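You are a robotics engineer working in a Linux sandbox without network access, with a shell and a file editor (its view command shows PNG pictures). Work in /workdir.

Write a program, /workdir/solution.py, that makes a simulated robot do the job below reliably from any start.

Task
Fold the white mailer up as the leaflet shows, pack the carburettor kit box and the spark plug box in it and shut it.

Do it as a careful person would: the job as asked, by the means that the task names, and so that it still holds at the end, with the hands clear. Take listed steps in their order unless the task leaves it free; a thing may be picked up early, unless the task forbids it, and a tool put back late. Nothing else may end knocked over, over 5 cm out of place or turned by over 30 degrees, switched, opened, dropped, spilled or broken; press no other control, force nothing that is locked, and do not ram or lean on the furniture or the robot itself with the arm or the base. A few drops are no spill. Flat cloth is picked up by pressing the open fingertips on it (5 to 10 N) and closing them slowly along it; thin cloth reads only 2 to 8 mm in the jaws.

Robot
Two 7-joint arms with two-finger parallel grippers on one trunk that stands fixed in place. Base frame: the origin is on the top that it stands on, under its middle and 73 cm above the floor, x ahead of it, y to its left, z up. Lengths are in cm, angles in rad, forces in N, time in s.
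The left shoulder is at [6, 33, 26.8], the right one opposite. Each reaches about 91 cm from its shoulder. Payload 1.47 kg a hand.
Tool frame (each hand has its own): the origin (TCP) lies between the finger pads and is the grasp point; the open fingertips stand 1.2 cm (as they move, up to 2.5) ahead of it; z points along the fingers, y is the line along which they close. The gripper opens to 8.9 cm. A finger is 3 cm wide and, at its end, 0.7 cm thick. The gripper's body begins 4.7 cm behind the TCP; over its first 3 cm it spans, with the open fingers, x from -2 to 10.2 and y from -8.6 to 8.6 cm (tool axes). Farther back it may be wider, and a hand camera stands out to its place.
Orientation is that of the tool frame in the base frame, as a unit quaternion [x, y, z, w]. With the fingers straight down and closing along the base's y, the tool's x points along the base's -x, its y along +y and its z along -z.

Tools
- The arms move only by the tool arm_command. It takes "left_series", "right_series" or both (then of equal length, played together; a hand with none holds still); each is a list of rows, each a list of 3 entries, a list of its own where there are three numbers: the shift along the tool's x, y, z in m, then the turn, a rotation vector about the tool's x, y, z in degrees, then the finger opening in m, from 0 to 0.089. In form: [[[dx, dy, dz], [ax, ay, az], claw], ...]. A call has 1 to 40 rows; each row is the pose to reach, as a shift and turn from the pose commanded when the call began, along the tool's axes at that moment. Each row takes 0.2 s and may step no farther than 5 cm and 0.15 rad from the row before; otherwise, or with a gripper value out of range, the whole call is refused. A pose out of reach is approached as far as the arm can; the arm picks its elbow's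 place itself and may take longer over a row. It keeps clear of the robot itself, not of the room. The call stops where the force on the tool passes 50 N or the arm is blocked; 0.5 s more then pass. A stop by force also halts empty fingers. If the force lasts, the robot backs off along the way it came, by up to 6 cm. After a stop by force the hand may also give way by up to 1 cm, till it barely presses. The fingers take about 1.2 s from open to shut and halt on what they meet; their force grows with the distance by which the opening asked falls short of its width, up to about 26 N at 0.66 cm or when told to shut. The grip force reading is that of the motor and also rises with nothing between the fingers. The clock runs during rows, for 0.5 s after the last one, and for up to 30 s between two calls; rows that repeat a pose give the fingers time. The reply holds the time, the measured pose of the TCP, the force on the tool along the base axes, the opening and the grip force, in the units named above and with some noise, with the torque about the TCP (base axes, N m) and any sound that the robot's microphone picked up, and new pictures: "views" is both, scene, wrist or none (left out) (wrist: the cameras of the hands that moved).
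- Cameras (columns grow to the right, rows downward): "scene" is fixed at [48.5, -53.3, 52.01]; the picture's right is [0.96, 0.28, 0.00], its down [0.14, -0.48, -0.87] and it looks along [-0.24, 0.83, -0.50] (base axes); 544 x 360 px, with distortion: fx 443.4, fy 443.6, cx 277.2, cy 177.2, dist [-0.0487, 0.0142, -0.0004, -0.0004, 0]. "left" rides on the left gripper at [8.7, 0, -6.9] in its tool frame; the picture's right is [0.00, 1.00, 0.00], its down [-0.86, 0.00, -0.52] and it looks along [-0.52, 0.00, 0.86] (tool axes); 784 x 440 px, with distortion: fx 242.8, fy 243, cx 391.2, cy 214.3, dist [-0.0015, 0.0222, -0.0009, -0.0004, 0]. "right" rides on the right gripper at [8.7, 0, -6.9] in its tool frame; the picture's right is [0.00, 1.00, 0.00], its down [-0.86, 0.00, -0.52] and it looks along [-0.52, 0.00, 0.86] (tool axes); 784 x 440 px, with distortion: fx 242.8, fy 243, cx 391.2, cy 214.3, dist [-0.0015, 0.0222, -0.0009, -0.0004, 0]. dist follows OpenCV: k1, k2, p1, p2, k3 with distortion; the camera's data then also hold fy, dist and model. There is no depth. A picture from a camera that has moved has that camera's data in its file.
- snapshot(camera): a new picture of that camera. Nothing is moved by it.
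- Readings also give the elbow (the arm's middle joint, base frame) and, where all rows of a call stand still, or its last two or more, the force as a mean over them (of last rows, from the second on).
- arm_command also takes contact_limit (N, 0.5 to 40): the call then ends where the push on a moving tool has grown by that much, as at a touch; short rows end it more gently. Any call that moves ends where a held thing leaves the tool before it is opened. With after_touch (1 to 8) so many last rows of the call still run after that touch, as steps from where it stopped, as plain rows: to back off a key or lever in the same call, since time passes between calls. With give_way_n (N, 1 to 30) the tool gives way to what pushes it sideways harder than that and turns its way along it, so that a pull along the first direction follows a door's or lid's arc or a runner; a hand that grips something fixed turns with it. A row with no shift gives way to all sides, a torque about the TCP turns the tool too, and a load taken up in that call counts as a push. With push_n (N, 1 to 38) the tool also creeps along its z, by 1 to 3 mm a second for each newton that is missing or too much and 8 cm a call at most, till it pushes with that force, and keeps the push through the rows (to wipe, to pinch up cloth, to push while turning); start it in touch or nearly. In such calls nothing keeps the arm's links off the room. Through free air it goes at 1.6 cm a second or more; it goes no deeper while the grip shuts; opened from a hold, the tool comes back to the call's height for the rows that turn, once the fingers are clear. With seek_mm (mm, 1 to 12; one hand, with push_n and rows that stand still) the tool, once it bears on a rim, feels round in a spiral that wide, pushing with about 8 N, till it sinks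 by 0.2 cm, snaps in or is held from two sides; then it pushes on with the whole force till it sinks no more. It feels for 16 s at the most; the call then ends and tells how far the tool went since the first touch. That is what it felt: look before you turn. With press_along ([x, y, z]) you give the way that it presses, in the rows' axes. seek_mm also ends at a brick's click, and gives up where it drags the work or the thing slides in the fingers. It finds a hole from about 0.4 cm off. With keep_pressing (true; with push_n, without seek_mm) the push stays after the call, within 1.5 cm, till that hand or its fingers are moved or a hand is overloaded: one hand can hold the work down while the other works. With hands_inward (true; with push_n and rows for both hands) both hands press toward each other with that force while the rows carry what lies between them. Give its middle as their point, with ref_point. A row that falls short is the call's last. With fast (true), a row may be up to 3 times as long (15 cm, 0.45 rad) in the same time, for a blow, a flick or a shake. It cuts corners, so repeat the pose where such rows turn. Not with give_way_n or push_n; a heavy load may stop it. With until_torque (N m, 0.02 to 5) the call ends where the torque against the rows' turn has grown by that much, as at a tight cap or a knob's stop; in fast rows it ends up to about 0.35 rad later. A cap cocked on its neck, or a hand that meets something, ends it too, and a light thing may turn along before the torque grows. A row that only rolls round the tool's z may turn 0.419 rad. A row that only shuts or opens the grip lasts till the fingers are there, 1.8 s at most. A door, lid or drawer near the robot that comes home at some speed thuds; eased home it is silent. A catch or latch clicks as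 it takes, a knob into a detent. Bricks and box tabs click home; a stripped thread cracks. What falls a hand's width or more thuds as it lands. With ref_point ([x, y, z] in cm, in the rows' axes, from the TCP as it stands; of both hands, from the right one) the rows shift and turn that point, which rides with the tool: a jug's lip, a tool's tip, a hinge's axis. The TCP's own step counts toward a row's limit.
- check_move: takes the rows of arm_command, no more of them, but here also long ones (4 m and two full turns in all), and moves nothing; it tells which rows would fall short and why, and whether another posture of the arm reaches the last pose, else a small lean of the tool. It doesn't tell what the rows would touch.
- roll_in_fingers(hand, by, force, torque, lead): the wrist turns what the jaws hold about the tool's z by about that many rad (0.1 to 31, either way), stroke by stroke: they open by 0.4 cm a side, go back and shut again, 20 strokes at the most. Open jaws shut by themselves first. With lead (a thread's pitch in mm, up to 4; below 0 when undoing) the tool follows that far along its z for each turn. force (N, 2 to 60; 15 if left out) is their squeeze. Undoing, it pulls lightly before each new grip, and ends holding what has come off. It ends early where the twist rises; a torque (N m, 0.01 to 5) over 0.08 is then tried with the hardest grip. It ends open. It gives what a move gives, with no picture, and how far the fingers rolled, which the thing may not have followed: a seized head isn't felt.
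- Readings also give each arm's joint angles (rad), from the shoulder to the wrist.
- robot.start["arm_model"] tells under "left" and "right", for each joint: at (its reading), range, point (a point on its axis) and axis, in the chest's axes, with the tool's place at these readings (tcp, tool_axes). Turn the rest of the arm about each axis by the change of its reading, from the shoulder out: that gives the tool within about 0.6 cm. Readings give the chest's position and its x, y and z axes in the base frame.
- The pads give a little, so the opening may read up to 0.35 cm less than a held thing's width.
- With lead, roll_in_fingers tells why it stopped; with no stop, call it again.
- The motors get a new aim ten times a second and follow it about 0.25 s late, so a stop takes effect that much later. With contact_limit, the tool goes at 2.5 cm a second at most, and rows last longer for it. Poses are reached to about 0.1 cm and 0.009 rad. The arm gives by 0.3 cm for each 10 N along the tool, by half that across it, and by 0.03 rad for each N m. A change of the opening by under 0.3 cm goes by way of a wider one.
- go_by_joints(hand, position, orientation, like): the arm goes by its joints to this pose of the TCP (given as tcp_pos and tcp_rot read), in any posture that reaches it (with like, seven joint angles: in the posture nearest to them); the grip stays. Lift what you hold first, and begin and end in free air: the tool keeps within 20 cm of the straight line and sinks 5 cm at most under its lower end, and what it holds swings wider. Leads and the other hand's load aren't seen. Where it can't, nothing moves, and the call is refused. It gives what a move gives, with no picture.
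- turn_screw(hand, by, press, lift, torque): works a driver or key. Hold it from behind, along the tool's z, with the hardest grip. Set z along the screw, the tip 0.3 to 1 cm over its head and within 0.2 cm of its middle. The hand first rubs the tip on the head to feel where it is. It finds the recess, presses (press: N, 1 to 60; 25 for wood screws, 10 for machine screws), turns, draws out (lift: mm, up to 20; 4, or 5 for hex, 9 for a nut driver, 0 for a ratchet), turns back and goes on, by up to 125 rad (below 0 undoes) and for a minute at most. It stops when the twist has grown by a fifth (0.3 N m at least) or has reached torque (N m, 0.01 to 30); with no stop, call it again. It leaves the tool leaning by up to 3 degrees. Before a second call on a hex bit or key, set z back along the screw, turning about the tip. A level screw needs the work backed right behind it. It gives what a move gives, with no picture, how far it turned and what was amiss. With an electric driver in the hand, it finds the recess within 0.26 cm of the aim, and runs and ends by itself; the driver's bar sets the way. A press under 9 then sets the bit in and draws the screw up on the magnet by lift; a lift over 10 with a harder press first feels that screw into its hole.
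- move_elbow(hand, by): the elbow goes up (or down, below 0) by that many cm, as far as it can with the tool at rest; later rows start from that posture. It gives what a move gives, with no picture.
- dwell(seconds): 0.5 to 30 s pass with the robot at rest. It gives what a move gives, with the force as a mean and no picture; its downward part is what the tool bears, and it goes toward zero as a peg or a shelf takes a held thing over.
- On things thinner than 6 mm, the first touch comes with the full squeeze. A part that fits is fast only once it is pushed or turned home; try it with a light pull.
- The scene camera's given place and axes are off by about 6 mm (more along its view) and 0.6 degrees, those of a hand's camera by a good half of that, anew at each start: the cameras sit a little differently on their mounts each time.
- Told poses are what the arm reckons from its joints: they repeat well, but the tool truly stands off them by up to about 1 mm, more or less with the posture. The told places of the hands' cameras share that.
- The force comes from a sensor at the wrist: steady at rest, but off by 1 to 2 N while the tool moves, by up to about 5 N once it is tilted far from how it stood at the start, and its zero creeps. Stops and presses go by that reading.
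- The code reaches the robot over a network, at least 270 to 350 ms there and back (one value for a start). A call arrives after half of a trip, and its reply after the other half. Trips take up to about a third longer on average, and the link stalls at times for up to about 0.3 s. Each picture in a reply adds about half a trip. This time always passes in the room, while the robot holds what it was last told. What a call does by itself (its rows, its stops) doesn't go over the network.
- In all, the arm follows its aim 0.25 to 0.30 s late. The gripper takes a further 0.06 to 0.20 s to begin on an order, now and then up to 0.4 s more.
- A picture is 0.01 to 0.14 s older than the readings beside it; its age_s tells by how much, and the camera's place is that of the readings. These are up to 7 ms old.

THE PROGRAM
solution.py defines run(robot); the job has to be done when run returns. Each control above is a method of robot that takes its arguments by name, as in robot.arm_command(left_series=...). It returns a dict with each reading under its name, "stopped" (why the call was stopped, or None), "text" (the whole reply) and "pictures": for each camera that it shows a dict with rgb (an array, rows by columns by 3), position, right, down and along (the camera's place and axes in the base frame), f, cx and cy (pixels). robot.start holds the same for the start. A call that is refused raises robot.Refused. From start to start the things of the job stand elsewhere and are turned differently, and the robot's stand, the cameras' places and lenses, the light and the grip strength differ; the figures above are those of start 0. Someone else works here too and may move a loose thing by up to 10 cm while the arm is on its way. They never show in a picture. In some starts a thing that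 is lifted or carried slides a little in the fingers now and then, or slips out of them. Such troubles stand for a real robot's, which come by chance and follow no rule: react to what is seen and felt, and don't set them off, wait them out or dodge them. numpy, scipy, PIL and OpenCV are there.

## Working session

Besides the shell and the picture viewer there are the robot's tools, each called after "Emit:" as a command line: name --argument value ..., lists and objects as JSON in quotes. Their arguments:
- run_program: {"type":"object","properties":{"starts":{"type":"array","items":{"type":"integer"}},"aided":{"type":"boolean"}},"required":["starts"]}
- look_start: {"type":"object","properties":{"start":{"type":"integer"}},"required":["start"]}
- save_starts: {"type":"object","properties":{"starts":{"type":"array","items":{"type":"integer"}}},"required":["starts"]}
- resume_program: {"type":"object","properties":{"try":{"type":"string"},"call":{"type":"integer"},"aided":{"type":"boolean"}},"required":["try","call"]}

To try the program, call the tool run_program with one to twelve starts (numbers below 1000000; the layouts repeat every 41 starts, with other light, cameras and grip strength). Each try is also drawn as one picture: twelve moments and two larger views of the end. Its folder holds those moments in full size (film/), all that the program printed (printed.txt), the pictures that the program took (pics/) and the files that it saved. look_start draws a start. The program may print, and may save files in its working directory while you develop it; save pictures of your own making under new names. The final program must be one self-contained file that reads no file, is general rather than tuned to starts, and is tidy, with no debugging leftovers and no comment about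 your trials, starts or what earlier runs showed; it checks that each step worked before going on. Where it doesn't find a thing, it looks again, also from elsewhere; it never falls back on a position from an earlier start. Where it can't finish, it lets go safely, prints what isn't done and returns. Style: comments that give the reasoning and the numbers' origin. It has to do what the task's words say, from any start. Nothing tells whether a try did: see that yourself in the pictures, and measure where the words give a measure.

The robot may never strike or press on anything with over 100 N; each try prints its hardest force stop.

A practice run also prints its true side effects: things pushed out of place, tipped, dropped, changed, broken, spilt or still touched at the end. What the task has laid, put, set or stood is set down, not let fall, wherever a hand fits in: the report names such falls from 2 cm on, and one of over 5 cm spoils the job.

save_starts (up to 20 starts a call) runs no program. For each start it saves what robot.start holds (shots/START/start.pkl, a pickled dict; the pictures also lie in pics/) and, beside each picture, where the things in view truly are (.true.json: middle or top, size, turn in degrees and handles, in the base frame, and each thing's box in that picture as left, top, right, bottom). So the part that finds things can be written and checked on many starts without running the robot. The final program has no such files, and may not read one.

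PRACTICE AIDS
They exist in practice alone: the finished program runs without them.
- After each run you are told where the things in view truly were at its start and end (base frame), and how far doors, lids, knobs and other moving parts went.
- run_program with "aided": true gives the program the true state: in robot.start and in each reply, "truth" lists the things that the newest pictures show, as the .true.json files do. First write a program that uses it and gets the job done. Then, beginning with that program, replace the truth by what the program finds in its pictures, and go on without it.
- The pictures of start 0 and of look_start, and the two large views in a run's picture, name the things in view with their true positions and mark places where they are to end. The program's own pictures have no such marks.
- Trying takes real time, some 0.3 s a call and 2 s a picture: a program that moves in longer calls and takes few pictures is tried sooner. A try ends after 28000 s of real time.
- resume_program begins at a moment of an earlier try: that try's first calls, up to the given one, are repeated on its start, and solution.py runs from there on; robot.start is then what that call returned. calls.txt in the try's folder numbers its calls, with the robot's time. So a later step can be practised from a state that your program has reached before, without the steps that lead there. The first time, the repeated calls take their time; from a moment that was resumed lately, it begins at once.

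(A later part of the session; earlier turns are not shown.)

Emit:
run_program --starts '[106,102,84,92,82,85,87,91,96,99,107,118]'

```text
start 106: the program ran to its end; ended at 657 s after 290 calls; force stops 0; side effects: none; picture: runs/080_start106/film.png
truly, at the start (base frame, cm): white mailer middle [23.2, 19.5, 0.2], turned 55.0 degrees; carburettor kit box middle [24.8, 44.7, 0.9], turned -118.0 degrees; white mailer inside top [22.9, 19.7, 0.3], turned 55.0 degrees; spark plug box middle [9.5, -20.4, 1.1], turned -119.0 degrees; blue t-shirt middle [1.7, 70.3, 4.8], its own corners (two of the hem, then the upper outer ends) [[-7.7, 69.4, 0.8], [2.7, 72.2, 0.6], [-6.4, 57.4, 1.6], [-5.2, 76.2, 0.5]], the middle of its top edge [12.7, 67.0, 0.9], 12% lying open; washing basket middle [2.5, 68.0, 4.3], turned 90.0 degrees; white mailer front wall middle [30.0, 14.8, 0.2], turned to 0.0 degrees (shut 90.0, open 0.0); white mailer left front ear middle [23.4, 5.6, 0.2], turned to -0.0 degrees (shut 90.0, open 0.0); white mailer right front ear middle [36.4, 24.1, 0.2], turned to -0.0 degrees (shut 90.0, open 0.0); white mailer left outer wall middle [16.0, 9.3, 0.2], turned to -0.0 degrees (shut 90.0, open 0.0); white mailer right outer wall middle [30.4, 29.8, 0.2], turned to -0.0 degrees (shut 90.0, open 0.0); white mailer left wall top middle [14.0, 6.4, 0.2], turned to -0.0 degrees (shut 90.0, open 0.0); white mailer right wall top middle [32.4, 32.6, 0.2], turned to -0.0 degrees (shut 90.0, open 0.0); white mailer left inner wall middle [12.1, 3.6, 0.2], turned to -0.0 degrees (shut 90.0, open 0.0); white mailer back wall middle [16.4, 24.3, 0.2], turned to -0.0 degrees (shut 90.0, open 0.0); white mailer right inner wall middle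 [34.3, 35.4, 0.2], turned to -0.0 degrees (shut 90.0, open 0.0)
truly, at the end (base frame, cm): white mailer left wall top middle [27.2, -12.1, 6.5], turned to 90.7 degrees (shut 90.0, open 0.0); white mailer left outer wall middle [27.2, -12.4, 3.3], turned to 89.6 degrees (shut 90.0, open 0.0); white mailer left front ear middle [30.4, -12.1, 3.4], turned to 89.5 degrees (shut 90.0, open 0.0); white mailer left lid wing middle [27.0, -11.3, 3.9], turned to 89.0 degrees (shut 90.0, open 0.0); white mailer left inner wall middle [27.2, -11.7, 3.4], turned to 88.7 degrees (shut 90.0, open 0.0); white mailer right wall top middle [26.9, 5.9, 6.5], turned to 89.1 degrees (shut 90.0, open 0.0); white mailer right outer wall middle [26.9, 6.3, 3.3], turned to 89.6 degrees (shut 90.0, open 0.0); white mailer right front ear middle [30.1, 6.0, 3.4], turned to 89.4 degrees (shut 90.0, open 0.0); white mailer right inner wall middle [26.9, 5.5, 3.4], turned to 90.2 degrees (shut 90.0, open 0.0); white mailer right lid wing middle [26.8, 5.1, 3.9], turned to 89.0 degrees (shut 90.0, open 0.0); white mailer lid middle [27.0, -3.1, 6.2], turned to 91.4 degrees (shut 90.0, open 0.0); white mailer tuck flap middle [31.9, -3.0, 3.2], turned to 88.0 degrees (shut 90.0, open 0.0); white mailer front wall middle [32.5, -3.0, 3.3], turned to 83.7 degrees (shut 90.0, open 0.0); white mailer back wall middle [22.0, -3.2, 3.3], turned to 91.2 degrees (shut 90.0, open 0.0)
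truly, parts that move: white mailer front wall turns from 90 (shut) to 0 (open) degrees: 0 at the start, -23 to 111.8 on the way, 83.7 at the end; white mailer left front ear turns from 90 (shut) to 0 (open) degrees: -0 at the start, -0 to 166.2 on the way, 89.5 at the end; white mailer right front ear turns from 90 (shut) to 0 (open) degrees: -0 at the start, -0 to 165.7 on the way, 89.4 at the end; white mailer left outer wall turns from 90 (shut) to 0 (open) degrees: -0 at the start, -2.9 to 90.6 on the way, 89.6 at the end; white mailer right outer wall turns from 90 (shut) to 0 (open) degrees: -0 at the start, -0.1 to 90.5 on the way, 89.6 at the end; white mailer left wall top turns from 90 (shut) to 0 (open) degrees: -0 at the start, -0 to 94.2 on the way, 90.7 at the end; white mailer right wall top turns from 90 (shut) to 0 (open) degrees: -0 at the start, -0 to 98.7 on the way, 89.1 at the end; white mailer left inner wall turns from 90 (shut) to 0 (open) degrees: -0 at the start, -0 to 110.3 on the way, 88.7 at the end
The mailer is folded, packed and shut.

start 102: the program ran to its end; ended at 680 s after 290 calls; force stops 0; side effects: none; picture: runs/080_start102/film.png
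truly, at the start (base frame, cm): white mailer middle [21.0, 15.8, 0.2], turned 100.0 degrees; carburettor kit box middle [31.6, 56.8, 0.9], turned -19.0 degrees; white mailer inside top [20.6, 15.8, 0.3], turned 100.0 degrees; spark plug box middle [6.4, -18.6, 1.1], turned -138.0 degrees; white mailer left front ear middle [31.0, 6.2, 0.2], turned to -0.0 degrees (shut 90.0, open 0.0); white mailer left wall top middle [23.8, 0.1, 0.2], turned to -0.0 degrees (shut 90.0, open 0.0); white mailer left inner wall middle [24.4, -3.3, 0.2], turned to -0.0 degrees (shut 90.0, open 0.0); white mailer left outer wall middle [23.2, 3.5, 0.2], turned to -0.0 degrees (shut 90.0, open 0.0); white mailer front wall middle [29.2, 17.3, 0.2], turned to 0.0 degrees (shut 90.0, open 0.0); white mailer right front ear middle [27.1, 28.3, 0.2], turned to -0.0 degrees (shut 90.0, open 0.0); white mailer right inner wall middle [17.6, 34.9, 0.2], turned to -0.0 degrees (shut 90.0, open 0.0); white mailer right wall top middle [18.2, 31.6, 0.2], turned to -0.0 degrees (shut 90.0, open 0.0); white mailer left back ear middle [15.0, 3.3, 0.2], turned to 0.0 degrees (shut 90.0, open 0.0); white mailer right outer wall middle [18.8, 28.1, 0.2], turned to -0.0 degrees (shut 90.0, open 0.0); white mailer back wall middle [12.8, 14.4, 0.2], turned to -0.0 degrees (shut 90.0, open 0.0)
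truly, at the end (base frame, cm): white mailer left wall top middle [27.4, -12.4, 6.4], turned to 92.8 degrees (shut 90.0, open 0.0); white mailer left outer wall middle [27.5, -12.7, 3.3], turned to 89.6 degrees (shut 90.0, open 0.0); white mailer left front ear middle [30.6, -12.3, 3.4], turned to 89.4 degrees (shut 90.0, open 0.0); white mailer left lid wing middle [27.3, -11.6, 3.9], turned to 88.6 degrees (shut 90.0, open 0.0); white mailer left inner wall middle [27.4, -12.0, 3.4], turned to 87.0 degrees (shut 90.0, open 0.0); white mailer right wall top middle [27.1, 5.6, 6.5], turned to 90.3 degrees (shut 90.0, open 0.0); white mailer right outer wall middle [27.1, 6.0, 3.3], turned to 89.6 degrees (shut 90.0, open 0.0); white mailer right front ear middle [30.3, 5.7, 3.4], turned to 89.4 degrees (shut 90.0, open 0.0); white mailer right inner wall middle [27.2, 5.3, 3.4], turned to 89.1 degrees (shut 90.0, open 0.0); white mailer right lid wing middle [27.0, 4.9, 3.9], turned to 89.0 degrees (shut 90.0, open 0.0); white mailer lid middle [27.3, -3.4, 6.2], turned to 91.4 degrees (shut 90.0, open 0.0); white mailer tuck flap middle [32.2, -3.3, 3.2], turned to 88.0 degrees (shut 90.0, open 0.0); white mailer front wall middle [32.8, -3.3, 3.3], turned to 84.4 degrees (shut 90.0, open 0.0); white mailer back wall middle [22.2, -3.5, 3.3], turned to 91.2 degrees (shut 90.0, open 0.0); blue tray middle [5.5, -59.0, 1.8], turned 90.0 degrees
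truly, parts that move: white mailer left front ear turns from 90 (shut) to 0 (open) degrees: -0 at the start, -0 to 167.1 on the way, 89.4 at the end; white mailer left wall top turns from 90 (shut) to 0 (open) degrees: -0 at the start, -0 to 97.9 on the way, 92.8 at the end; white mailer left inner wall turns from 90 (shut) to 0 (open) degrees: -0 at the start, -0 to 109.5 on the way, 87 at the end; white mailer left outer wall turns from 90 (shut) to 0 (open) degrees: -0 at the start, -2.7 to 90.4 on the way, 89.6 at the end; white mailer front wall turns from 90 (shut) to 0 (open) degrees: 0 at the start, -24.3 to 112.1 on the way, 84.4 at the end; white mailer right front ear turns from 90 (shut) to 0 (open) degrees: -0 at the start, -0 to 170.3 on the way, 89.4 at the end; white mailer right inner wall turns from 90 (shut) to 0 (open) degrees: -0 at the start, -0 to 109.5 on the way, 89.1 at the end; white mailer right wall top turns from 90 (shut) to 0 (open) degrees: -0 at the start, -0 to 97.1 on the way, 90.3 at the end
The mailer is folded, packed and shut.

start 84: the program ran to its end; ended at 630 s after 276 calls; force stops 0; side effects: none; picture: runs/080_start84/film.png
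truly, at the start (base frame, cm): white mailer middle [26.8, 2.5, 0.2], turned 100.0 degrees; carburettor kit box middle [21.4, 33.0, 0.9], turned -119.0 degrees; white mailer inside top [26.4, 2.4, 0.3], turned 100.0 degrees; spark plug box middle [29.9, -39.1, 1.1], turned 143.0 degrees; white mailer right front ear middle [32.8, 15.0, 0.2], turned to -0.0 degrees (shut 90.0, open 0.0); white mailer left front ear middle [36.9, -7.1, 0.2], turned to -0.0 degrees (shut 90.0, open 0.0); white mailer left wall top middle [29.7, -13.2, 0.2], turned to -0.0 degrees (shut 90.0, open 0.0); white mailer left inner wall middle [30.3, -16.6, 0.2], turned to -0.0 degrees (shut 90.0, open 0.0); white mailer left outer wall middle [29.1, -9.8, 0.2], turned to -0.0 degrees (shut 90.0, open 0.0); white mailer right outer wall middle [24.5, 14.8, 0.2], turned to -0.0 degrees (shut 90.0, open 0.0); white mailer right wall top middle [23.9, 18.2, 0.2], turned to -0.0 degrees (shut 90.0, open 0.0); white mailer right inner wall middle [23.3, 21.5, 0.2], turned to -0.0 degrees (shut 90.0, open 0.0); white mailer front wall middle [34.9, 4.0, 0.2], turned to 0.0 degrees (shut 90.0, open 0.0); white mailer left back ear middle [20.8, -10.1, 0.2], turned to 0.0 degrees (shut 90.0, open 0.0); white mailer right back ear middle [16.8, 12.1, 0.2], turned to 0.0 degrees (shut 90.0, open 0.0); white mailer back wall middle [18.6, 1.0, 0.2], turned to -0.0 degrees (shut 90.0, open 0.0)
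truly, at the end (base frame, cm): white mailer left wall top middle [27.2, -12.4, 6.4], turned to 93.2 degrees (shut 90.0, open 0.0); white mailer left outer wall middle [27.2, -12.7, 3.3], turned to 89.6 degrees (shut 90.0, open 0.0); white mailer left front ear middle [30.4, -12.3, 3.4], turned to 89.4 degrees (shut 90.0, open 0.0); white mailer left lid wing middle [27.1, -11.6, 3.9], turned to 89.0 degrees (shut 90.0, open 0.0); white mailer left inner wall middle [27.2, -12.0, 3.4], turned to 86.1 degrees (shut 90.0, open 0.0); white mailer right wall top middle [27.1, 5.7, 6.4], turned to 91.4 degrees (shut 90.0, open 0.0); white mailer right outer wall middle [27.1, 6.0, 3.3], turned to 89.6 degrees (shut 90.0, open 0.0); white mailer right front ear middle [30.3, 5.7, 3.4], turned to 89.4 degrees (shut 90.0, open 0.0); white mailer right inner wall middle [27.1, 5.3, 3.4], turned to 88.0 degrees (shut 90.0, open 0.0); white mailer right lid wing middle [27.0, 4.9, 3.9], turned to 89.0 degrees (shut 90.0, open 0.0); white mailer lid middle [27.2, -3.3, 6.2], turned to 91.4 degrees (shut 90.0, open 0.0); white mailer front wall middle [32.6, -3.3, 3.3], turned to 84.4 degrees (shut 90.0, open 0.0); white mailer tuck flap middle [32.1, -3.3, 3.2], turned to 88.0 degrees (shut 90.0, open 0.0); white mailer back wall middle [22.1, -3.4, 3.3], turned to 91.2 degrees (shut 90.0, open 0.0); washing basket middle [2.5, 58.0, 4.3], turned 90.0 degrees; blue t-shirt middle [1.7, 60.3, 4.8], its own corners (two of the hem, then the upper outer ends) [[-7.7, 59.4, 0.8], [2.8, 62.2, 0.6], [-6.3, 47.4, 1.6], [-5.2, 66.2, 0.5]], the middle of its top edge [12.7, 57.0, 0.9], 12% lying open
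truly, parts that move: white mailer right front ear turns from 90 (shut) to 0 (open) degrees: -0 at the start, -0 to 170.3 on the way, 89.4 at the end; white mailer left front ear turns from 90 (shut) to 0 (open) degrees: -0 at the start, -0 to 168.7 on the way, 89.4 at the end; white mailer left wall top turns from 90 (shut) to 0 (open) degrees: -0 at the start, -0 to 98.4 on the way, 93.2 at the end; white mailer left inner wall turns from 90 (shut) to 0 (open) degrees: -0 at the start, -0 to 109.8 on the way, 86.1 at the end; white mailer left outer wall turns from 90 (shut) to 0 (open) degrees: -0 at the start, -2.8 to 90.5 on the way, 89.6 at the end; white mailer right outer wall turns from 90 (shut) to 0 (open) degrees: -0 at the start, -0 to 90.6 on the way, 89.6 at the end; white mailer right wall top turns from 90 (shut) to 0 (open) degrees: -0 at the start, -0 to 98.7 on the way, 91.4 at the end; white mailer right inner wall turns from 90 (shut) to 0 (open) degrees: -0 at the start, -0 to 109.7 on the way, 88 at the end
Trouble: what was held slipped out of the fingers.
The mailer is folded, packed and shut.

start 92: the program ran to its end; ended at 925 s after 352 calls; force stops 0; side effects: none; picture: runs/080_start92/film.png
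truly, at the start (base frame, cm): white mailer middle [14.8, -1.2, 0.2], turned -80.0 degrees; carburettor kit box middle [21.2, -31.5, 0.9], turned 37.0 degrees; white mailer inside top [15.2, -1.1, 0.3], turned -80.0 degrees; spark plug box middle [23.3, 43.4, 1.1], turned 4.0 degrees; leaflet middle [51.9, 5.0, 13.3], turned -85.0 degrees; white mailer right lid wing middle [32.8, -8.7, 0.2], turned to 0.0 degrees (shut 90.0, open 0.0); white mailer tuck flap middle [38.7, 3.0, 0.2], turned to -0.0 degrees (shut 90.0, open 0.0); white mailer lid middle [31.0, 1.6, 0.2], turned to -0.0 degrees (shut 90.0, open 0.0); white mailer right back ear middle [24.8, -10.9, 0.2], turned to 0.0 degrees (shut 90.0, open 0.0); white mailer back wall middle [23.0, 0.2, 0.2], turned to -0.0 degrees (shut 90.0, open 0.0); white mailer left lid wing middle [29.2, 12.0, 0.2], turned to 0.0 degrees (shut 90.0, open 0.0); white mailer right outer wall middle [17.0, -13.5, 0.2], turned to -0.0 degrees (shut 90.0, open 0.0); white mailer right wall top middle [17.6, -17.0, 0.2], turned to -0.0 degrees (shut 90.0, open 0.0); white mailer right inner wall middle [18.2, -20.3, 0.2], turned to -0.0 degrees (shut 90.0, open 0.0); white mailer left back ear middle [20.9, 11.3, 0.2], turned to 0.0 degrees (shut 90.0, open 0.0); grease tin middle [67.0, -39.0, 3.1], turned -90.0 degrees
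truly, at the end (base frame, cm): grease tin middle [67.0, -39.0, 3.1], turned -90.0 degrees; white mailer right wall top middle [23.4, 9.5, 6.5], turned to 90.0 degrees (shut 90.0, open 0.0); white mailer right front ear middle [26.6, 9.5, 3.4], turned to 89.4 degrees (shut 90.0, open 0.0); hand cleaner tin middle [66.0, -51.0, 5.0], turned -90.0 degrees; white mailer right outer wall middle [23.4, 9.9, 3.3], turned to 89.6 degrees (shut 90.0, open 0.0); white mailer right inner wall middle [23.4, 9.2, 3.4], turned to 89.3 degrees (shut 90.0, open 0.0); white mailer right lid wing middle [23.3, 8.7, 3.9], turned to 89.0 degrees (shut 90.0, open 0.0); washing basket middle [32.5, -53.0, 4.3], turned -90.0 degrees; blue t-shirt middle [33.3, -55.2, 4.8], its own corners (two of the hem, then the upper outer ends) [[42.7, -54.4, 0.8], [32.3, -57.1, 0.6], [41.4, -42.3, 1.6], [40.3, -61.2, 0.5]], the middle of its top edge [22.3, -52.0, 0.9], 12% lying open; white mailer left front ear middle [26.7, -8.5, 3.4], turned to 89.4 degrees (shut 90.0, open 0.0); leaflet middle [51.9, 5.0, 13.3], turned -85.0 degrees; white mailer left wall top middle [23.6, -8.5, 6.4], turned to 93.2 degrees (shut 90.0, open 0.0); white mailer left outer wall middle [23.6, -8.8, 3.3], turned to 89.6 degrees (shut 90.0, open 0.0); white mailer left inner wall middle [23.6, -8.1, 3.4], turned to 86.1 degrees (shut 90.0, open 0.0); white mailer lid middle [23.5, 0.5, 6.2], turned to 91.4 degrees (shut 90.0, open 0.0); white mailer front wall middle [28.9, 0.6, 3.3], turned to 84.4 degrees (shut 90.0, open 0.0)
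truly, parts that move: white mailer right lid wing turns from 90 (shut) to 0 (open) degrees: 0 at the start, 0 to 92.5 on the way, 89 at the end; white mailer tuck flap turns from 90 (shut) to 0 (open) degrees: -0 at the start, -0 to 110.2 on the way, 88 at the end; white mailer lid turns from 90 (shut) to 0 (open) degrees: -0 at the start, -0 to 91.5 on the way, 91.4 at the end; white mailer right back ear turns from 90 (shut) to 0 (open) degrees: 0 at the start, 0 to 172 on the way, 89.5 at the end; white mailer back wall turns from 90 (shut) to 0 (open) degrees: -0 at the start, -0 to 140 on the way, 91.2 at the end; white mailer left lid wing turns from 90 (shut) to 0 (open) degrees: 0 at the start, -0.9 to 92.1 on the way, 89 at the end; white mailer right outer wall turns from 90 (shut) to 0 (open) degrees: -0 at the start, -0 to 90.5 on the way, 89.6 at the end; white mailer right wall top turns from 90 (shut) to 0 (open) degrees: -0 at the start, -0.1 to 97.2 on the way, 90 at the end
The mailer is folded, packed and shut.

start 82: the program ran to its end; ended at 691 s after 289 calls; force stops 0; side effects: none; picture: runs/080_start82/film.png
truly, at the start (base frame, cm): white mailer middle [24.9, 16.9, 0.2], turned 79.0 degrees; carburettor kit box middle [7.7, 47.9, 0.9], turned -175.0 degrees; white mailer inside top [24.5, 17.0, 0.3], turned 79.0 degrees; spark plug box middle [32.9, -6.4, 1.1], turned -177.0 degrees; blue t-shirt middle [1.7, 80.3, 4.8], its own corners (two of the hem, then the upper outer ends) [[-7.7, 79.4, 0.8], [2.8, 82.2, 0.6], [-6.3, 67.4, 1.6], [-5.2, 86.2, 0.5]], the middle of its top edge [12.7, 77.0, 0.9], 12% lying open; washing basket middle [2.5, 78.0, 4.3], turned 90.0 degrees; white mailer left front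 ear middle [30.6, 4.3, 0.2], turned to -0.0 degrees (shut 90.0, open 0.0); white mailer front wall middle [33.0, 15.3, 0.2], turned to 0.0 degrees (shut 90.0, open 0.0); white mailer left outer wall middle [22.4, 4.7, 0.2], turned to -0.0 degrees (shut 90.0, open 0.0); white mailer left wall top middle [21.7, 1.3, 0.2], turned to -0.0 degrees (shut 90.0, open 0.0); white mailer left inner wall middle [21.0, -2.1, 0.2], turned to -0.0 degrees (shut 90.0, open 0.0); white mailer right front ear middle [35.1, 26.3, 0.2], turned to -0.0 degrees (shut 90.0, open 0.0); white mailer left back ear middle [14.6, 7.5, 0.2], turned to 0.0 degrees (shut 90.0, open 0.0); white mailer back wall middle [16.7, 18.6, 0.2], turned to -0.0 degrees (shut 90.0, open 0.0); white mailer right outer wall middle [27.3, 29.2, 0.2], turned to -0.0 degrees (shut 90.0, open 0.0); white mailer right wall top middle [28.0, 32.6, 0.2], turned to -0.0 degrees (shut 90.0, open 0.0)
truly, at the end (base frame, cm): white mailer left wall top middle [27.1, -12.3, 6.4], turned to 93.5 degrees (shut 90.0, open 0.0); white mailer left outer wall middle [27.1, -12.7, 3.3], turned to 89.6 degrees (shut 90.0, open 0.0); white mailer left front ear middle [30.3, -12.3, 3.4], turned to 89.4 degrees (shut 90.0, open 0.0); white mailer left lid wing middle [27.0, -11.6, 3.9], turned to 88.9 degrees (shut 90.0, open 0.0); white mailer left inner wall middle [27.1, -12.0, 3.3], turned to 86.0 degrees (shut 90.0, open 0.0); white mailer right wall top middle [27.0, 5.7, 6.5], turned to 90.1 degrees (shut 90.0, open 0.0); white mailer right outer wall middle [27.0, 6.0, 3.3], turned to 89.6 degrees (shut 90.0, open 0.0); white mailer right front ear middle [30.2, 5.7, 3.4], turned to 89.4 degrees (shut 90.0, open 0.0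); white mailer right inner wall middle [27.1, 5.3, 3.4], turned to 89.3 degrees (shut 90.0, open 0.0); white mailer right lid wing middle [26.9, 4.9, 3.9], turned to 89.0 degrees (shut 90.0, open 0.0); white mailer lid middle [27.1, -3.3, 6.2], turned to 91.4 degrees (shut 90.0, open 0.0); white mailer front wall middle [32.5, -3.3, 3.3], turned to 84.5 degrees (shut 90.0, open 0.0); white mailer tuck flap middle [32.0, -3.3, 3.2], turned to 88.0 degrees (shut 90.0, open 0.0); white mailer back wall middle [22.0, -3.3, 3.3], turned to 91.2 degrees (shut 90.0, open 0.0); blue tray middle [5.5, -59.0, 1.8], turned 90.0 degrees
truly, parts that move: white mailer left front ear turns from 90 (shut) to 0 (open) degrees: -0 at the start, -0 to 167.3 on the way, 89.4 at the end; white mailer front wall turns from 90 (shut) to 0 (open) degrees: 0 at the start, -24.5 to 112.1 on the way, 84.5 at the end; white mailer left outer wall turns from 90 (shut) to 0 (open) degrees: -0 at the start, -2.5 to 90.4 on the way, 89.6 at the end; white mailer left wall top turns from 90 (shut) to 0 (open) degrees: -0 at the start, -0 to 98.8 on the way, 93.5 at the end; white mailer left inner wall turns from 90 (shut) to 0 (open) degrees: -0 at the start, -0 to 107.3 on the way, 86 at the end; white mailer right front ear turns from 90 (shut) to 0 (open) degrees: -0 at the start, -0 to 168 on the way, 89.4 at the end; white mailer left back ear turns from 90 (shut) to 0 (open) degrees: 0 at the start, -3.9 to 170.8 on the way, 89.5 at the end; white mailer back wall turns from 90 (shut) to 0 (open) degrees: -0 at the start, -0.1 to 139.9 on the way, 91.2 at the end
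The mailer is folded, packed and shut.

start 85: the program ran to its end; ended at 607 s after 266 calls; force stops 0; side effects: none; picture: runs/080_start85/film.png
truly, at the start (base frame, cm): white mailer middle [20.8, 11.8, 0.2], turned 103.0 degrees; carburettor kit box middle [29.2, 39.2, 0.9], turned -174.0 degrees; white mailer inside top [20.4, 11.7, 0.3], turned 103.0 degrees; spark plug box middle [18.9, -26.7, 1.1], turned 57.0 degrees; blue t-shirt middle [1.7, 60.3, 4.8], its own corners (two of the hem, then the upper outer ends) [[-7.7, 59.4, 0.8], [2.8, 62.2, 0.6], [-6.3, 47.4, 1.6], [-5.2, 66.2, 0.5]], the middle of its top edge [12.7, 57.0, 0.9], 12% lying open; washing basket middle [2.5, 58.0, 4.3], turned 90.0 degrees; white mailer left front ear middle [31.3, 2.6, 0.2], turned to -0.0 degrees (shut 90.0, open 0.0); white mailer front wall middle [28.9, 13.6, 0.2], turned to 0.0 degrees (shut 90.0, open 0.0); white mailer left wall top middle [24.3, -3.8, 0.2], turned to -0.0 degrees (shut 90.0, open 0.0); white mailer left inner wall middle [25.1, -7.1, 0.2], turned to -0.0 degrees (shut 90.0, open 0.0); white mailer left outer wall middle [23.6, -0.4, 0.2], turned to -0.0 degrees (shut 90.0, open 0.0); white mailer left back ear middle [15.3, -1.0, 0.2], turned to 0.0 degrees (shut 90.0, open 0.0); white mailer right front ear middle [26.3, 24.6, 0.2], turned to -0.0 degrees (shut 90.0, open 0.0)
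truly, at the end (base frame, cm): white mailer left wall top middle [27.2, -12.2, 6.4], turned to 93.0 degrees (shut 90.0, open 0.0); white mailer left outer wall middle [27.2, -12.6, 3.3], turned to 89.6 degrees (shut 90.0, open 0.0); white mailer left front ear middle [30.4, -12.2, 3.4], turned to 89.4 degrees (shut 90.0, open 0.0); white mailer left lid wing middle [27.1, -11.5, 3.9], turned to 88.6 degrees (shut 90.0, open 0.0); white mailer left inner wall middle [27.2, -11.9, 3.4], turned to 86.8 degrees (shut 90.0, open 0.0); white mailer right wall top middle [26.9, 5.8, 6.5], turned to 90.6 degrees (shut 90.0, open 0.0); white mailer right outer wall middle [26.9, 6.1, 3.3], turned to 89.6 degrees (shut 90.0, open 0.0); white mailer right front ear middle [30.1, 5.8, 3.4], turned to 89.4 degrees (shut 90.0, open 0.0); white mailer right inner wall middle [26.9, 5.4, 3.4], turned to 88.8 degrees (shut 90.0, open 0.0); white mailer right lid wing middle [26.8, 5.0, 3.9], turned to 89.0 degrees (shut 90.0, open 0.0); white mailer lid middle [27.0, -3.2, 6.2], turned to 91.4 degrees (shut 90.0, open 0.0); white mailer front wall middle [32.5, -3.1, 3.3], turned to 84.5 degrees (shut 90.0, open 0.0); white mailer tuck flap middle [32.0, -3.1, 3.2], turned to 88.0 degrees (shut 90.0, open 0.0); white mailer back wall middle [22.0, -3.3, 3.3], turned to 91.2 degrees (shut 90.0, open 0.0); washing basket middle [2.5, 58.0, 4.3], turned 90.0 degrees; blue t-shirt middle [1.7, 60.3, 4.8], its own corners (two of the hem, then the upper outer ends) [[-7.7, 59.4, 0.8], [2.8, 62.2, 0.6], [-6.3, 47.4, 1.6], [-5.2, 66.2, 0.5]], the middle of its top edge [12.7, 57.0, 0.9], 12% lying open
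truly, parts that move: white mailer left front ear turns from 90 (shut) to 0 (open) degrees: -0 at the start, -0 to 167.2 on the way, 89.4 at the end; white mailer front wall turns from 90 (shut) to 0 (open) degrees: 0 at the start, -25.1 to 112.1 on the way, 84.5 at the end; white mailer left wall top turns from 90 (shut) to 0 (open) degrees: -0 at the start, -0 to 98.1 on the way, 93 at the end; white mailer left inner wall turns from 90 (shut) to 0 (open) degrees: -0 at the start, -0 to 109.3 on the way, 86.8 at the end; white mailer left outer wall turns from 90 (shut) to 0 (open) degrees: -0 at the start, -2.6 to 90.6 on the way, 89.6 at the end; white mailer left back ear turns from 90 (shut) to 0 (open) degrees: 0 at the start, -4 to 171.8 on the way, 89.5 at the end; white mailer right front ear turns from 90 (shut) to 0 (open) degrees: -0 at the start, -0 to 167.7 on the way, 89.4 at the end; white mailer right inner wall turns from 90 (shut) to 0 (open) degrees: -0 at the start, -0 to 109.5 on the way, 88.8 at the end
The mailer is folded, packed and shut.

start 87: the program ran to its end; ended at 220 s after 62 calls; force stops 0; side effects: none; picture: runs/080_start87/film.png
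truly, at the start (base frame, cm): white mailer middle [27.7, 17.8, 0.2], turned 76.0 degrees; carburettor kit box middle [29.2, 47.1, 0.9], turned 120.0 degrees; white mailer inside top [27.3, 17.9, 0.3], turned 76.0 degrees; spark plug box middle [15.5, -20.2, 1.1], turned 139.0 degrees; white mailer right inner wall middle [32.5, 36.6, 0.2], turned to -0.0 degrees (shut 90.0, open 0.0); white mailer right wall top middle [31.7, 33.3, 0.2], turned to -0.0 degrees (shut 90.0, open 0.0); white mailer left front ear middle [32.8, 4.9, 0.2], turned to -0.0 degrees (shut 90.0, open 0.0); white mailer right outer wall middle [30.8, 29.9, 0.2], turned to -0.0 degrees (shut 90.0, open 0.0); white mailer front wall middle [35.7, 15.7, 0.2], turned to 0.0 degrees (shut 90.0, open 0.0); white mailer right front ear middle [38.4, 26.7, 0.2], turned to -0.0 degrees (shut 90.0, open 0.0); white mailer right back ear middle [22.6, 30.7, 0.2], turned to 0.0 degrees (shut 90.0, open 0.0); white mailer left outer wall middle [24.6, 5.7, 0.2], turned to -0.0 degrees (shut 90.0, open 0.0); white mailer left wall top middle [23.7, 2.3, 0.2], turned to -0.0 degrees (shut 90.0, open 0.0); white mailer left inner wall middle [22.8, -1.0, 0.2], turned to -0.0 degrees (shut 90.0, open 0.0); white mailer right lid wing middle [14.4, 32.1, 0.2], turned to 0.0 degrees (shut 90.0, open 0.0); white mailer left back ear middle [17.0, 8.9, 0.2], turned to 0.0 degrees (shut 90.0, open 0.0)
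truly, at the end (base frame, cm): white mailer middle [27.7, 17.8, 0.2], turned 76.0 degrees; carburettor kit box middle [29.2, 47.1, 0.9], turned 120.0 degrees; white mailer inside top [27.3, 17.9, 0.3], turned 76.0 degrees; spark plug box middle [13.4, -26.0, 1.1], turned 141.0 degrees; white mailer right inner wall middle [32.5, 36.6, 0.2], turned to -0.0 degrees (shut 90.0, open 0.0); white mailer right wall top middle [31.7, 33.3, 0.2], turned to -0.0 degrees (shut 90.0, open 0.0); white mailer right outer wall middle [30.8, 29.9, 0.2], turned to -0.0 degrees (shut 90.0, open 0.0); white mailer right back ear middle [22.6, 30.7, 0.2], turned to 0.0 degrees (shut 90.0, open 0.0); white mailer right front ear middle [38.4, 26.7, 0.2], turned to -0.0 degrees (shut 90.0, open 0.0); white mailer right lid wing middle [14.4, 32.1, 0.2], turned to 0.0 degrees (shut 90.0, open 0.0); white mailer back wall middle [19.6, 19.9, 0.2], turned to -0.0 degrees (shut 90.0, open 0.0); white mailer front wall middle [35.7, 15.7, 0.2], turned to 0.0 degrees (shut 90.0, open 0.0); white mailer lid middle [11.8, 21.9, 0.2], turned to -0.0 degrees (shut 90.0, open 0.0); white mailer tuck flap middle [4.2, 23.8, 0.2], turned to -0.0 degrees (shut 90.0, open 0.0); white mailer left back ear middle [17.0, 8.9, 0.2], turned to 0.0 degrees (shut 90.0, open 0.0); white mailer left outer wall middle [24.6, 5.7, 0.2], turned to -0.0 degrees (shut 90.0, open 0.0)
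truly, parts that move: white mailer right inner wall turns from 90 (shut) to 0 (open) degrees: -0 at the start, -0 to -0 on the way, -0 at the end; white mailer right wall top turns from 90 (shut) to 0 (open) degrees: -0 at the start, -0 to -0 on the way, -0 at the end; white mailer left front ear turns from 90 (shut) to 0 (open) degrees: -0 at the start, -0 to -0 on the way, -0 at the end; white mailer right outer wall turns from 90 (shut) to 0 (open) degrees: -0 at the start, -0 to -0 on the way, -0 at the end; white mailer front wall turns from 90 (shut) to 0 (open) degrees: 0 at the start, 0 to 0 on the way, 0 at the end; white mailer right front ear turns from 90 (shut) to 0 (open) degrees: -0 at the start, -0 to -0 on the way, -0 at the end; white mailer right back ear turns from 90 (shut) to 0 (open) degrees: 0 at the start, 0 to 0 on the way, 0 at the end; white mailer left outer wall turns from 90 (shut) to 0 (open) degrees: -0 at the start, -0 to -0 on the way, -0 at the end
Trouble: the spark plug box is out of reach.
Trouble: the spark plug box is out of reach.
Trouble: the spark plug box is out of reach.
Trouble: the spark plug box is out of reach.
Trouble: the spark plug box is out of reach.
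Trouble: the spark plug box is out of reach.
Trouble: the spark plug box is out of reach.
Not done: raise the front and back walls; fold the ears and the first side wall; fold the second side wall; pack the two boxes; bend the tuck; shut the lid with its wings and tuck inside.

start 91: the program ran to its end; ended at 605 s after 267 calls; force stops 0; side effects: none; picture: runs/080_start91/film.png
truly, at the start (base frame, cm): white mailer middle [25.4, 5.2, 0.2], turned 100.0 degrees; carburettor kit box middle [25.3, 39.4, 0.9], turned 109.0 degrees; white mailer inside top [25.0, 5.1, 0.3], turned 100.0 degrees; spark plug box middle [7.0, -17.6, 1.1], turned 77.0 degrees; blue t-shirt middle [1.7, 65.3, 4.8], its own corners (two of the hem, then the upper outer ends) [[-7.7, 64.4, 0.8], [2.8, 67.2, 0.6], [-6.3, 52.4, 1.6], [-5.2, 71.2, 0.5]], the middle of its top edge [12.7, 62.0, 0.9], 12% lying open; white mailer left front ear middle [35.4, -4.4, 0.2], turned to -0.0 degrees (shut 90.0, open 0.0); washing basket middle [2.5, 63.0, 4.3], turned 90.0 degrees; white mailer front wall middle [33.5, 6.7, 0.2], turned to 0.0 degrees (shut 90.0, open 0.0); white mailer left outer wall middle [27.6, -7.1, 0.2], turned to -0.0 degrees (shut 90.0, open 0.0); white mailer left wall top middle [28.3, -10.5, 0.2], turned to -0.0 degrees (shut 90.0, open 0.0); white mailer left inner wall middle [28.9, -13.9, 0.2], turned to -0.0 degrees (shut 90.0, open 0.0); white mailer right front ear middle [31.4, 17.7, 0.2], turned to -0.0 degrees (shut 90.0, open 0.0); white mailer left back ear middle [19.4, -7.4, 0.2], turned to 0.0 degrees (shut 90.0, open 0.0); white mailer back wall middle [17.2, 3.7, 0.2], turned to -0.0 degrees (shut 90.0, open 0.0); white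 mailer right outer wall middle [23.2, 17.5, 0.2], turned to -0.0 degrees (shut 90.0, open 0.0); white mailer right wall top middle [22.5, 20.9, 0.2], turned to -0.0 degrees (shut 90.0, open 0.0)
truly, at the end (base frame, cm): white mailer left wall top middle [27.1, -12.5, 6.4], turned to 94.0 degrees (shut 90.0, open 0.0); white mailer left outer wall middle [27.1, -12.9, 3.3], turned to 89.6 degrees (shut 90.0, open 0.0); white mailer left front ear middle [30.3, -12.5, 3.4], turned to 89.4 degrees (shut 90.0, open 0.0); white mailer left lid wing middle [26.9, -11.8, 3.9], turned to 88.9 degrees (shut 90.0, open 0.0); white mailer left inner wall middle [27.1, -12.2, 3.3], turned to 85.4 degrees (shut 90.0, open 0.0); white mailer right wall top middle [27.1, 5.5, 6.5], turned to 90.7 degrees (shut 90.0, open 0.0); white mailer right outer wall middle [27.1, 5.8, 3.3], turned to 89.6 degrees (shut 90.0, open 0.0); white mailer right front ear middle [30.3, 5.5, 3.4], turned to 89.4 degrees (shut 90.0, open 0.0); white mailer lid middle [27.1, -3.5, 6.2], turned to 91.4 degrees (shut 90.0, open 0.0); white mailer right inner wall middle [27.1, 5.1, 3.4], turned to 88.7 degrees (shut 90.0, open 0.0); white mailer right lid wing middle [27.0, 4.7, 3.9], turned to 89.0 degrees (shut 90.0, open 0.0); white mailer front wall middle [32.5, -3.5, 3.3], turned to 84.6 degrees (shut 90.0, open 0.0); white mailer tuck flap middle [32.0, -3.5, 3.2], turned to 88.0 degrees (shut 90.0, open 0.0); white mailer back wall middle [22.0, -3.5, 3.3], turned to 91.2 degrees (shut 90.0, open 0.0); washing basket middle [2.5, 63.0, 4.3], turned 90.0 degrees; blue t-shirt middle [1.7, 65.3, 4.8], its own corners (two of the hem, then the upper outer ends) [[-7.7, 64.4, 0.8], [2.8, 67.2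, 0.6], [-6.3, 52.4, 1.6], [-5.2, 71.2, 0.5]], the middle of its top edge [12.7, 62.0, 0.9], 12% lying open
truly, parts that move: white mailer left front ear turns from 90 (shut) to 0 (open) degrees: -0 at the start, -0 to 166.8 on the way, 89.4 at the end; white mailer front wall turns from 90 (shut) to 0 (open) degrees: 0 at the start, -23.9 to 111.9 on the way, 84.6 at the end; white mailer left outer wall turns from 90 (shut) to 0 (open) degrees: -0 at the start, -2.7 to 90.6 on the way, 89.6 at the end; white mailer left wall top turns from 90 (shut) to 0 (open) degrees: -0 at the start, -0 to 97.5 on the way, 94 at the end; white mailer left inner wall turns from 90 (shut) to 0 (open) degrees: -0 at the start, -0 to 109.3 on the way, 85.4 at the end; white mailer right front ear turns from 90 (shut) to 0 (open) degrees: -0 at the start, -0 to 171.2 on the way, 89.4 at the end; white mailer left back ear turns from 90 (shut) to 0 (open) degrees: 0 at the start, -3.2 to 170.3 on the way, 89.5 at the end; white mailer back wall turns from 90 (shut) to 0 (open) degrees: -0 at the start, -0.1 to 139.7 on the way, 91.2 at the end
The mailer is folded, packed and shut.

start 96: the program ran to its end; ended at 702 s after 299 calls; force stops 0; side effects: none; picture: runs/080_start96/film.png
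truly, at the start (base frame, cm): white mailer middle [28.6, 19.9, 0.2], turned 74.0 degrees; carburettor kit box middle [4.6, 50.0, 0.9], turned -151.0 degrees; white mailer inside top [28.2, 20.0, 0.3], turned 74.0 degrees; spark plug box middle [18.5, -9.6, 1.1], turned 7.0 degrees; white mailer left front ear middle [33.2, 6.8, 0.2], turned to -0.0 degrees (shut 90.0, open 0.0); blue t-shirt middle [1.7, 80.3, 4.8], its own corners (two of the hem, then the upper outer ends) [[-7.7, 79.4, 0.8], [2.8, 82.2, 0.6], [-6.3, 67.4, 1.6], [-5.2, 86.2, 0.5]], the middle of its top edge [12.7, 77.0, 0.9], 12% lying open; white mailer front wall middle [36.5, 17.6, 0.2], turned to 0.0 degrees (shut 90.0, open 0.0); washing basket middle [2.5, 78.0, 4.3], turned 90.0 degrees; white mailer left outer wall middle [25.1, 7.9, 0.2], turned to -0.0 degrees (shut 90.0, open 0.0); white mailer left wall top middle [24.1, 4.6, 0.2], turned to -0.0 degrees (shut 90.0, open 0.0); white mailer left inner wall middle [23.1, 1.4, 0.2], turned to -0.0 degrees (shut 90.0, open 0.0); white mailer right front ear middle [39.6, 28.4, 0.2], turned to -0.0 degrees (shut 90.0, open 0.0); white mailer left back ear middle [17.6, 11.5, 0.2], turned to 0.0 degrees (shut 90.0, open 0.0); white mailer right outer wall middle [32.2, 31.9, 0.2], turned to -0.0 degrees (shut 90.0, open 0.0); white mailer back wall middle [20.6, 22.3, 0.2], turned to -0.0 degrees (shut 90.0, open 0.0); white mailer right wall top middle [33.1, 35.3, 0.2], turned to -0.0 degrees (shut 90.0, open 0.0)
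truly, at the end (base frame, cm): white mailer left wall top middle [27.3, -12.3, 6.4], turned to 92.8 degrees (shut 90.0, open 0.0); white mailer left outer wall middle [27.3, -12.7, 3.3], turned to 89.6 degrees (shut 90.0, open 0.0); white mailer left front ear middle [30.5, -12.3, 3.4], turned to 89.4 degrees (shut 90.0, open 0.0); white mailer left lid wing middle [27.1, -11.6, 3.9], turned to 89.0 degrees (shut 90.0, open 0.0); white mailer left inner wall middle [27.3, -11.9, 3.4], turned to 86.5 degrees (shut 90.0, open 0.0); white mailer right wall top middle [27.0, 5.7, 6.4], turned to 91.1 degrees (shut 90.0, open 0.0); white mailer right outer wall middle [27.0, 6.0, 3.3], turned to 89.6 degrees (shut 90.0, open 0.0); white mailer right front ear middle [30.2, 5.8, 3.4], turned to 89.4 degrees (shut 90.0, open 0.0); white mailer right inner wall middle [27.0, 5.3, 3.4], turned to 88.3 degrees (shut 90.0, open 0.0); white mailer right lid wing middle [26.8, 4.9, 3.9], turned to 89.0 degrees (shut 90.0, open 0.0); white mailer lid middle [27.1, -3.3, 6.2], turned to 91.4 degrees (shut 90.0, open 0.0); white mailer tuck flap middle [32.0, -3.2, 3.2], turned to 88.0 degrees (shut 90.0, open 0.0); white mailer front wall middle [32.6, -3.2, 3.3], turned to 84.3 degrees (shut 90.0, open 0.0); white mailer back wall middle [22.0, -3.4, 3.3], turned to 91.2 degrees (shut 90.0, open 0.0); blue tray middle [5.5, -59.0, 1.8], turned 90.0 degrees
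truly, parts that move: white mailer left front ear turns from 90 (shut) to 0 (open) degrees: -0 at the start, -0 to 170.3 on the way, 89.4 at the end; white mailer front wall turns from 90 (shut) to 0 (open) degrees: 0 at the start, -25.2 to 112.2 on the way, 84.3 at the end; white mailer left outer wall turns from 90 (shut) to 0 (open) degrees: -0 at the start, -2.9 to 90.5 on the way, 89.6 at the end; white mailer left wall top turns from 90 (shut) to 0 (open) degrees: -0 at the start, -0 to 98 on the way, 92.8 at the end; white mailer left inner wall turns from 90 (shut) to 0 (open) degrees: -0 at the start, -0 to 109.4 on the way, 86.5 at the end; white mailer right front ear turns from 90 (shut) to 0 (open) degrees: -0 at the start, -0 to 168.4 on the way, 89.4 at the end; white mailer left back ear turns from 90 (shut) to 0 (open) degrees: 0 at the start, -3.7 to 168.6 on the way, 89.5 at the end; white mailer right outer wall turns from 90 (shut) to 0 (open) degrees: -0 at the start, -0 to 90.6 on the way, 89.6 at the end
The mailer is folded, packed and shut.

start 99: the program ran to its end; ended at 623 s after 264 calls; force stops 0; side effects: none; picture: runs/080_start99/film.png
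truly, at the start (base frame, cm): white mailer middle [26.6, -1.1, 0.2], turned 62.0 degrees; carburettor kit box middle [31.4, 37.6, 0.9], turned -19.0 degrees; white mailer inside top [26.3, -0.9, 0.3], turned 62.0 degrees; spark plug box middle [32.5, -24.4, 1.1], turned 121.0 degrees; white mailer front wall middle [33.9, -5.0, 0.2], turned to 0.0 degrees (shut 90.0, open 0.0); white mailer left front ear middle [28.6, -14.9, 0.2], turned to -0.0 degrees (shut 90.0, open 0.0); white mailer right front ear middle [39.1, 5.0, 0.2], turned to -0.0 degrees (shut 90.0, open 0.0); white mailer right inner wall middle [35.7, 16.0, 0.2], turned to -0.0 degrees (shut 90.0, open 0.0); white mailer right wall top middle [34.1, 13.0, 0.2], turned to -0.0 degrees (shut 90.0, open 0.0); white mailer left outer wall middle [20.8, -12.2, 0.2], turned to -0.0 degrees (shut 90.0, open 0.0); white mailer right outer wall middle [32.5, 9.9, 0.2], turned to -0.0 degrees (shut 90.0, open 0.0); white mailer left wall top middle [19.2, -15.3, 0.2], turned to -0.0 degrees (shut 90.0, open 0.0); white mailer right back ear middle [24.7, 12.6, 0.2], turned to 0.0 degrees (shut 90.0, open 0.0); white mailer left inner wall middle [17.6, -18.3, 0.2], turned to -0.0 degrees (shut 90.0, open 0.0); white mailer back wall middle [19.3, 2.8, 0.2], turned to -0.0 degrees (shut 90.0, open 0.0); white mailer right lid wing middle [17.0, 15.8, 0.2], turned to 0.0 degrees (shut 90.0, open 0.0)
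truly, at the end (base frame, cm): white mailer left wall top middle [27.5, -12.5, 6.4], turned to 93.0 degrees (shut 90.0, open 0.0); white mailer left outer wall middle [27.5, -12.9, 3.3], turned to 89.6 degrees (shut 90.0, open 0.0); white mailer left front ear middle [30.7, -12.4, 3.4], turned to 89.4 degrees (shut 90.0, open 0.0); white mailer left lid wing middle [27.4, -11.8, 3.9], turned to 88.3 degrees (shut 90.0, open 0.0); white mailer left inner wall middle [27.5, -12.2, 3.4], turned to 87.1 degrees (shut 90.0, open 0.0); white mailer right wall top middle [27.1, 5.5, 6.5], turned to 90.8 degrees (shut 90.0, open 0.0); white mailer right outer wall middle [27.0, 5.8, 3.3], turned to 89.6 degrees (shut 90.0, open 0.0); white mailer right front ear middle [30.3, 5.6, 3.4], turned to 89.4 degrees (shut 90.0, open 0.0); white mailer lid middle [27.3, -3.5, 6.2], turned to 91.5 degrees (shut 90.0, open 0.0); white mailer right inner wall middle [27.1, 5.1, 3.4], turned to 88.6 degrees (shut 90.0, open 0.0); white mailer right lid wing middle [26.9, 4.7, 3.9], turned to 89.0 degrees (shut 90.0, open 0.0); white mailer tuck flap middle [32.2, -3.4, 3.2], turned to 88.0 degrees (shut 90.0, open 0.0); white mailer front wall middle [32.8, -3.4, 3.3], turned to 84.4 degrees (shut 90.0, open 0.0); white mailer back wall middle [22.2, -3.7, 3.3], turned to 91.2 degrees (shut 90.0, open 0.0); washing basket middle [2.5, 58.0, 4.3], turned 90.0 degrees; blue t-shirt middle [1.7, 60.3, 4.8], its own corners (two of the hem, then the upper outer ends) [[-7.7, 59.4, 0.8], [2.8, 62.2, 0.6], [-6.3, 47.4, 1.6], [-5.2, 66.2, 0.5]], the middle of its top edge [12.7, 57.0, 0.9], 12% lying open
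truly, parts that move: white mailer front wall turns from 90 (shut) to 0 (open) degrees: 0 at the start, -23.7 to 111.9 on the way, 84.4 at the end; white mailer left front ear turns from 90 (shut) to 0 (open) degrees: -0 at the start, -0 to 166.7 on the way, 89.4 at the end; white mailer right front ear turns from 90 (shut) to 0 (open) degrees: -0 at the start, -0 to 167.4 on the way, 89.4 at the end; white mailer right inner wall turns from 90 (shut) to 0 (open) degrees: -0 at the start, -0 to 109.9 on the way, 88.6 at the end; white mailer right wall top turns from 90 (shut) to 0 (open) degrees: -0 at the start, -0 to 98.6 on the way, 90.8 at the end; white mailer left outer wall turns from 90 (shut) to 0 (open) degrees: -0 at the start, -2.7 to 90.5 on the way, 89.6 at the end; white mailer right outer wall turns from 90 (shut) to 0 (open) degrees: -0 at the start, -0.1 to 90.5 on the way, 89.6 at the end; white mailer left wall top turns from 90 (shut) to 0 (open) degrees: -0 at the start, -0 to 98.3 on the way, 93 at the end
The mailer is folded, packed and shut.

start 107: the program ran to its end; ended at 1588 s after 655 calls; force stops 0; side effects: none; picture: runs/080_start107/film.png
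truly, at the start (base frame, cm): white mailer middle [22.6, 16.9, 0.2], turned 121.0 degrees; carburettor kit box middle [17.9, 48.4, 0.9], turned -163.0 degrees; white mailer inside top [22.2, 16.7, 0.3], turned 121.0 degrees; spark plug box middle [22.9, -9.1, 1.1], turned 17.0 degrees; white mailer left front ear middle [35.3, 11.3, 0.2], turned to -0.0 degrees (shut 90.0, open 0.0); white mailer left inner wall middle [32.4, 0.2, 0.2], turned to -0.0 degrees (shut 90.0, open 0.0); white mailer left wall top middle [30.7, 3.1, 0.2], turned to -0.0 degrees (shut 90.0, open 0.0); white mailer left outer wall middle [28.9, 6.1, 0.2], turned to -0.0 degrees (shut 90.0, open 0.0); blue t-shirt middle [-3.3, 75.3, 4.8], its own corners (two of the hem, then the upper outer ends) [[-12.7, 74.4, 0.8], [-2.2, 77.2, 0.6], [-11.3, 62.4, 1.6], [-10.2, 81.2, 0.5]], the middle of its top edge [7.7, 72.0, 0.9], 12% lying open; washing basket middle [-2.5, 73.0, 4.3], turned 90.0 degrees; white mailer left back ear middle [21.3, 3.0, 0.2], turned to 0.0 degrees (shut 90.0, open 0.0); white mailer front wall middle [29.7, 21.1, 0.2], turned to 0.0 degrees (shut 90.0, open 0.0); white mailer back wall middle [15.4, 12.7, 0.2], turned to -0.0 degrees (shut 90.0, open 0.0); white mailer left lid wing middle [13.7, -0.5, 0.2], turned to 0.0 degrees (shut 90.0, open 0.0); white mailer right front ear middle [23.9, 30.7, 0.2], turned to -0.0 degrees (shut 90.0, open 0.0); white mailer lid middle [8.4, 8.5, 0.2], turned to -0.0 degrees (shut 90.0, open 0.0)
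truly, at the end (base frame, cm): white mailer middle [26.6, 1.0, 0.2], turned 112.0 degrees; carburettor kit box middle [17.9, 48.4, 0.9], turned -163.0 degrees; white mailer inside top [26.3, 0.9, 0.3], turned 112.0 degrees; spark plug box middle [26.0, -34.0, 1.1], turned 0.0 degrees; white mailer left lid wing middle [25.1, -11.0, 11.4], turned to 0.2 degrees (shut 90.0, open 0.0); white mailer right wall top middle [23.2, 9.4, 6.5], turned to 86.6 degrees (shut 90.0, open 0.0); white mailer right lid wing middle [17.1, 8.5, 11.4], turned to 0.0 degrees (shut 90.0, open 0.0); white mailer right front ear middle [26.2, 10.6, 3.4], turned to 89.4 degrees (shut 90.0, open 0.0); white mailer left wall top middle [30.1, -7.3, 6.5], turned to 90.2 degrees (shut 90.0, open 0.0); white mailer right outer wall middle [23.1, 9.7, 3.3], turned to 89.5 degrees (shut 90.0, open 0.0); white mailer right inner wall middle [23.4, 9.0, 3.4], turned to 92.8 degrees (shut 90.0, open 0.0); white mailer left back ear middle [27.2, -8.5, 3.3], turned to 89.4 degrees (shut 90.0, open 0.0); white mailer left outer wall middle [30.2, -7.6, 3.3], turned to 89.5 degrees (shut 90.0, open 0.0); white mailer left inner wall middle [29.9, -7.0, 3.4], turned to 89.2 degrees (shut 90.0, open 0.0); white mailer right back ear middle [20.4, 8.2, 3.3], turned to 89.4 degrees (shut 90.0, open 0.0); white mailer tuck flap middle [20.5, -1.5, 19.2], turned to 0.1 degrees (shut 90.0, open 0.0)
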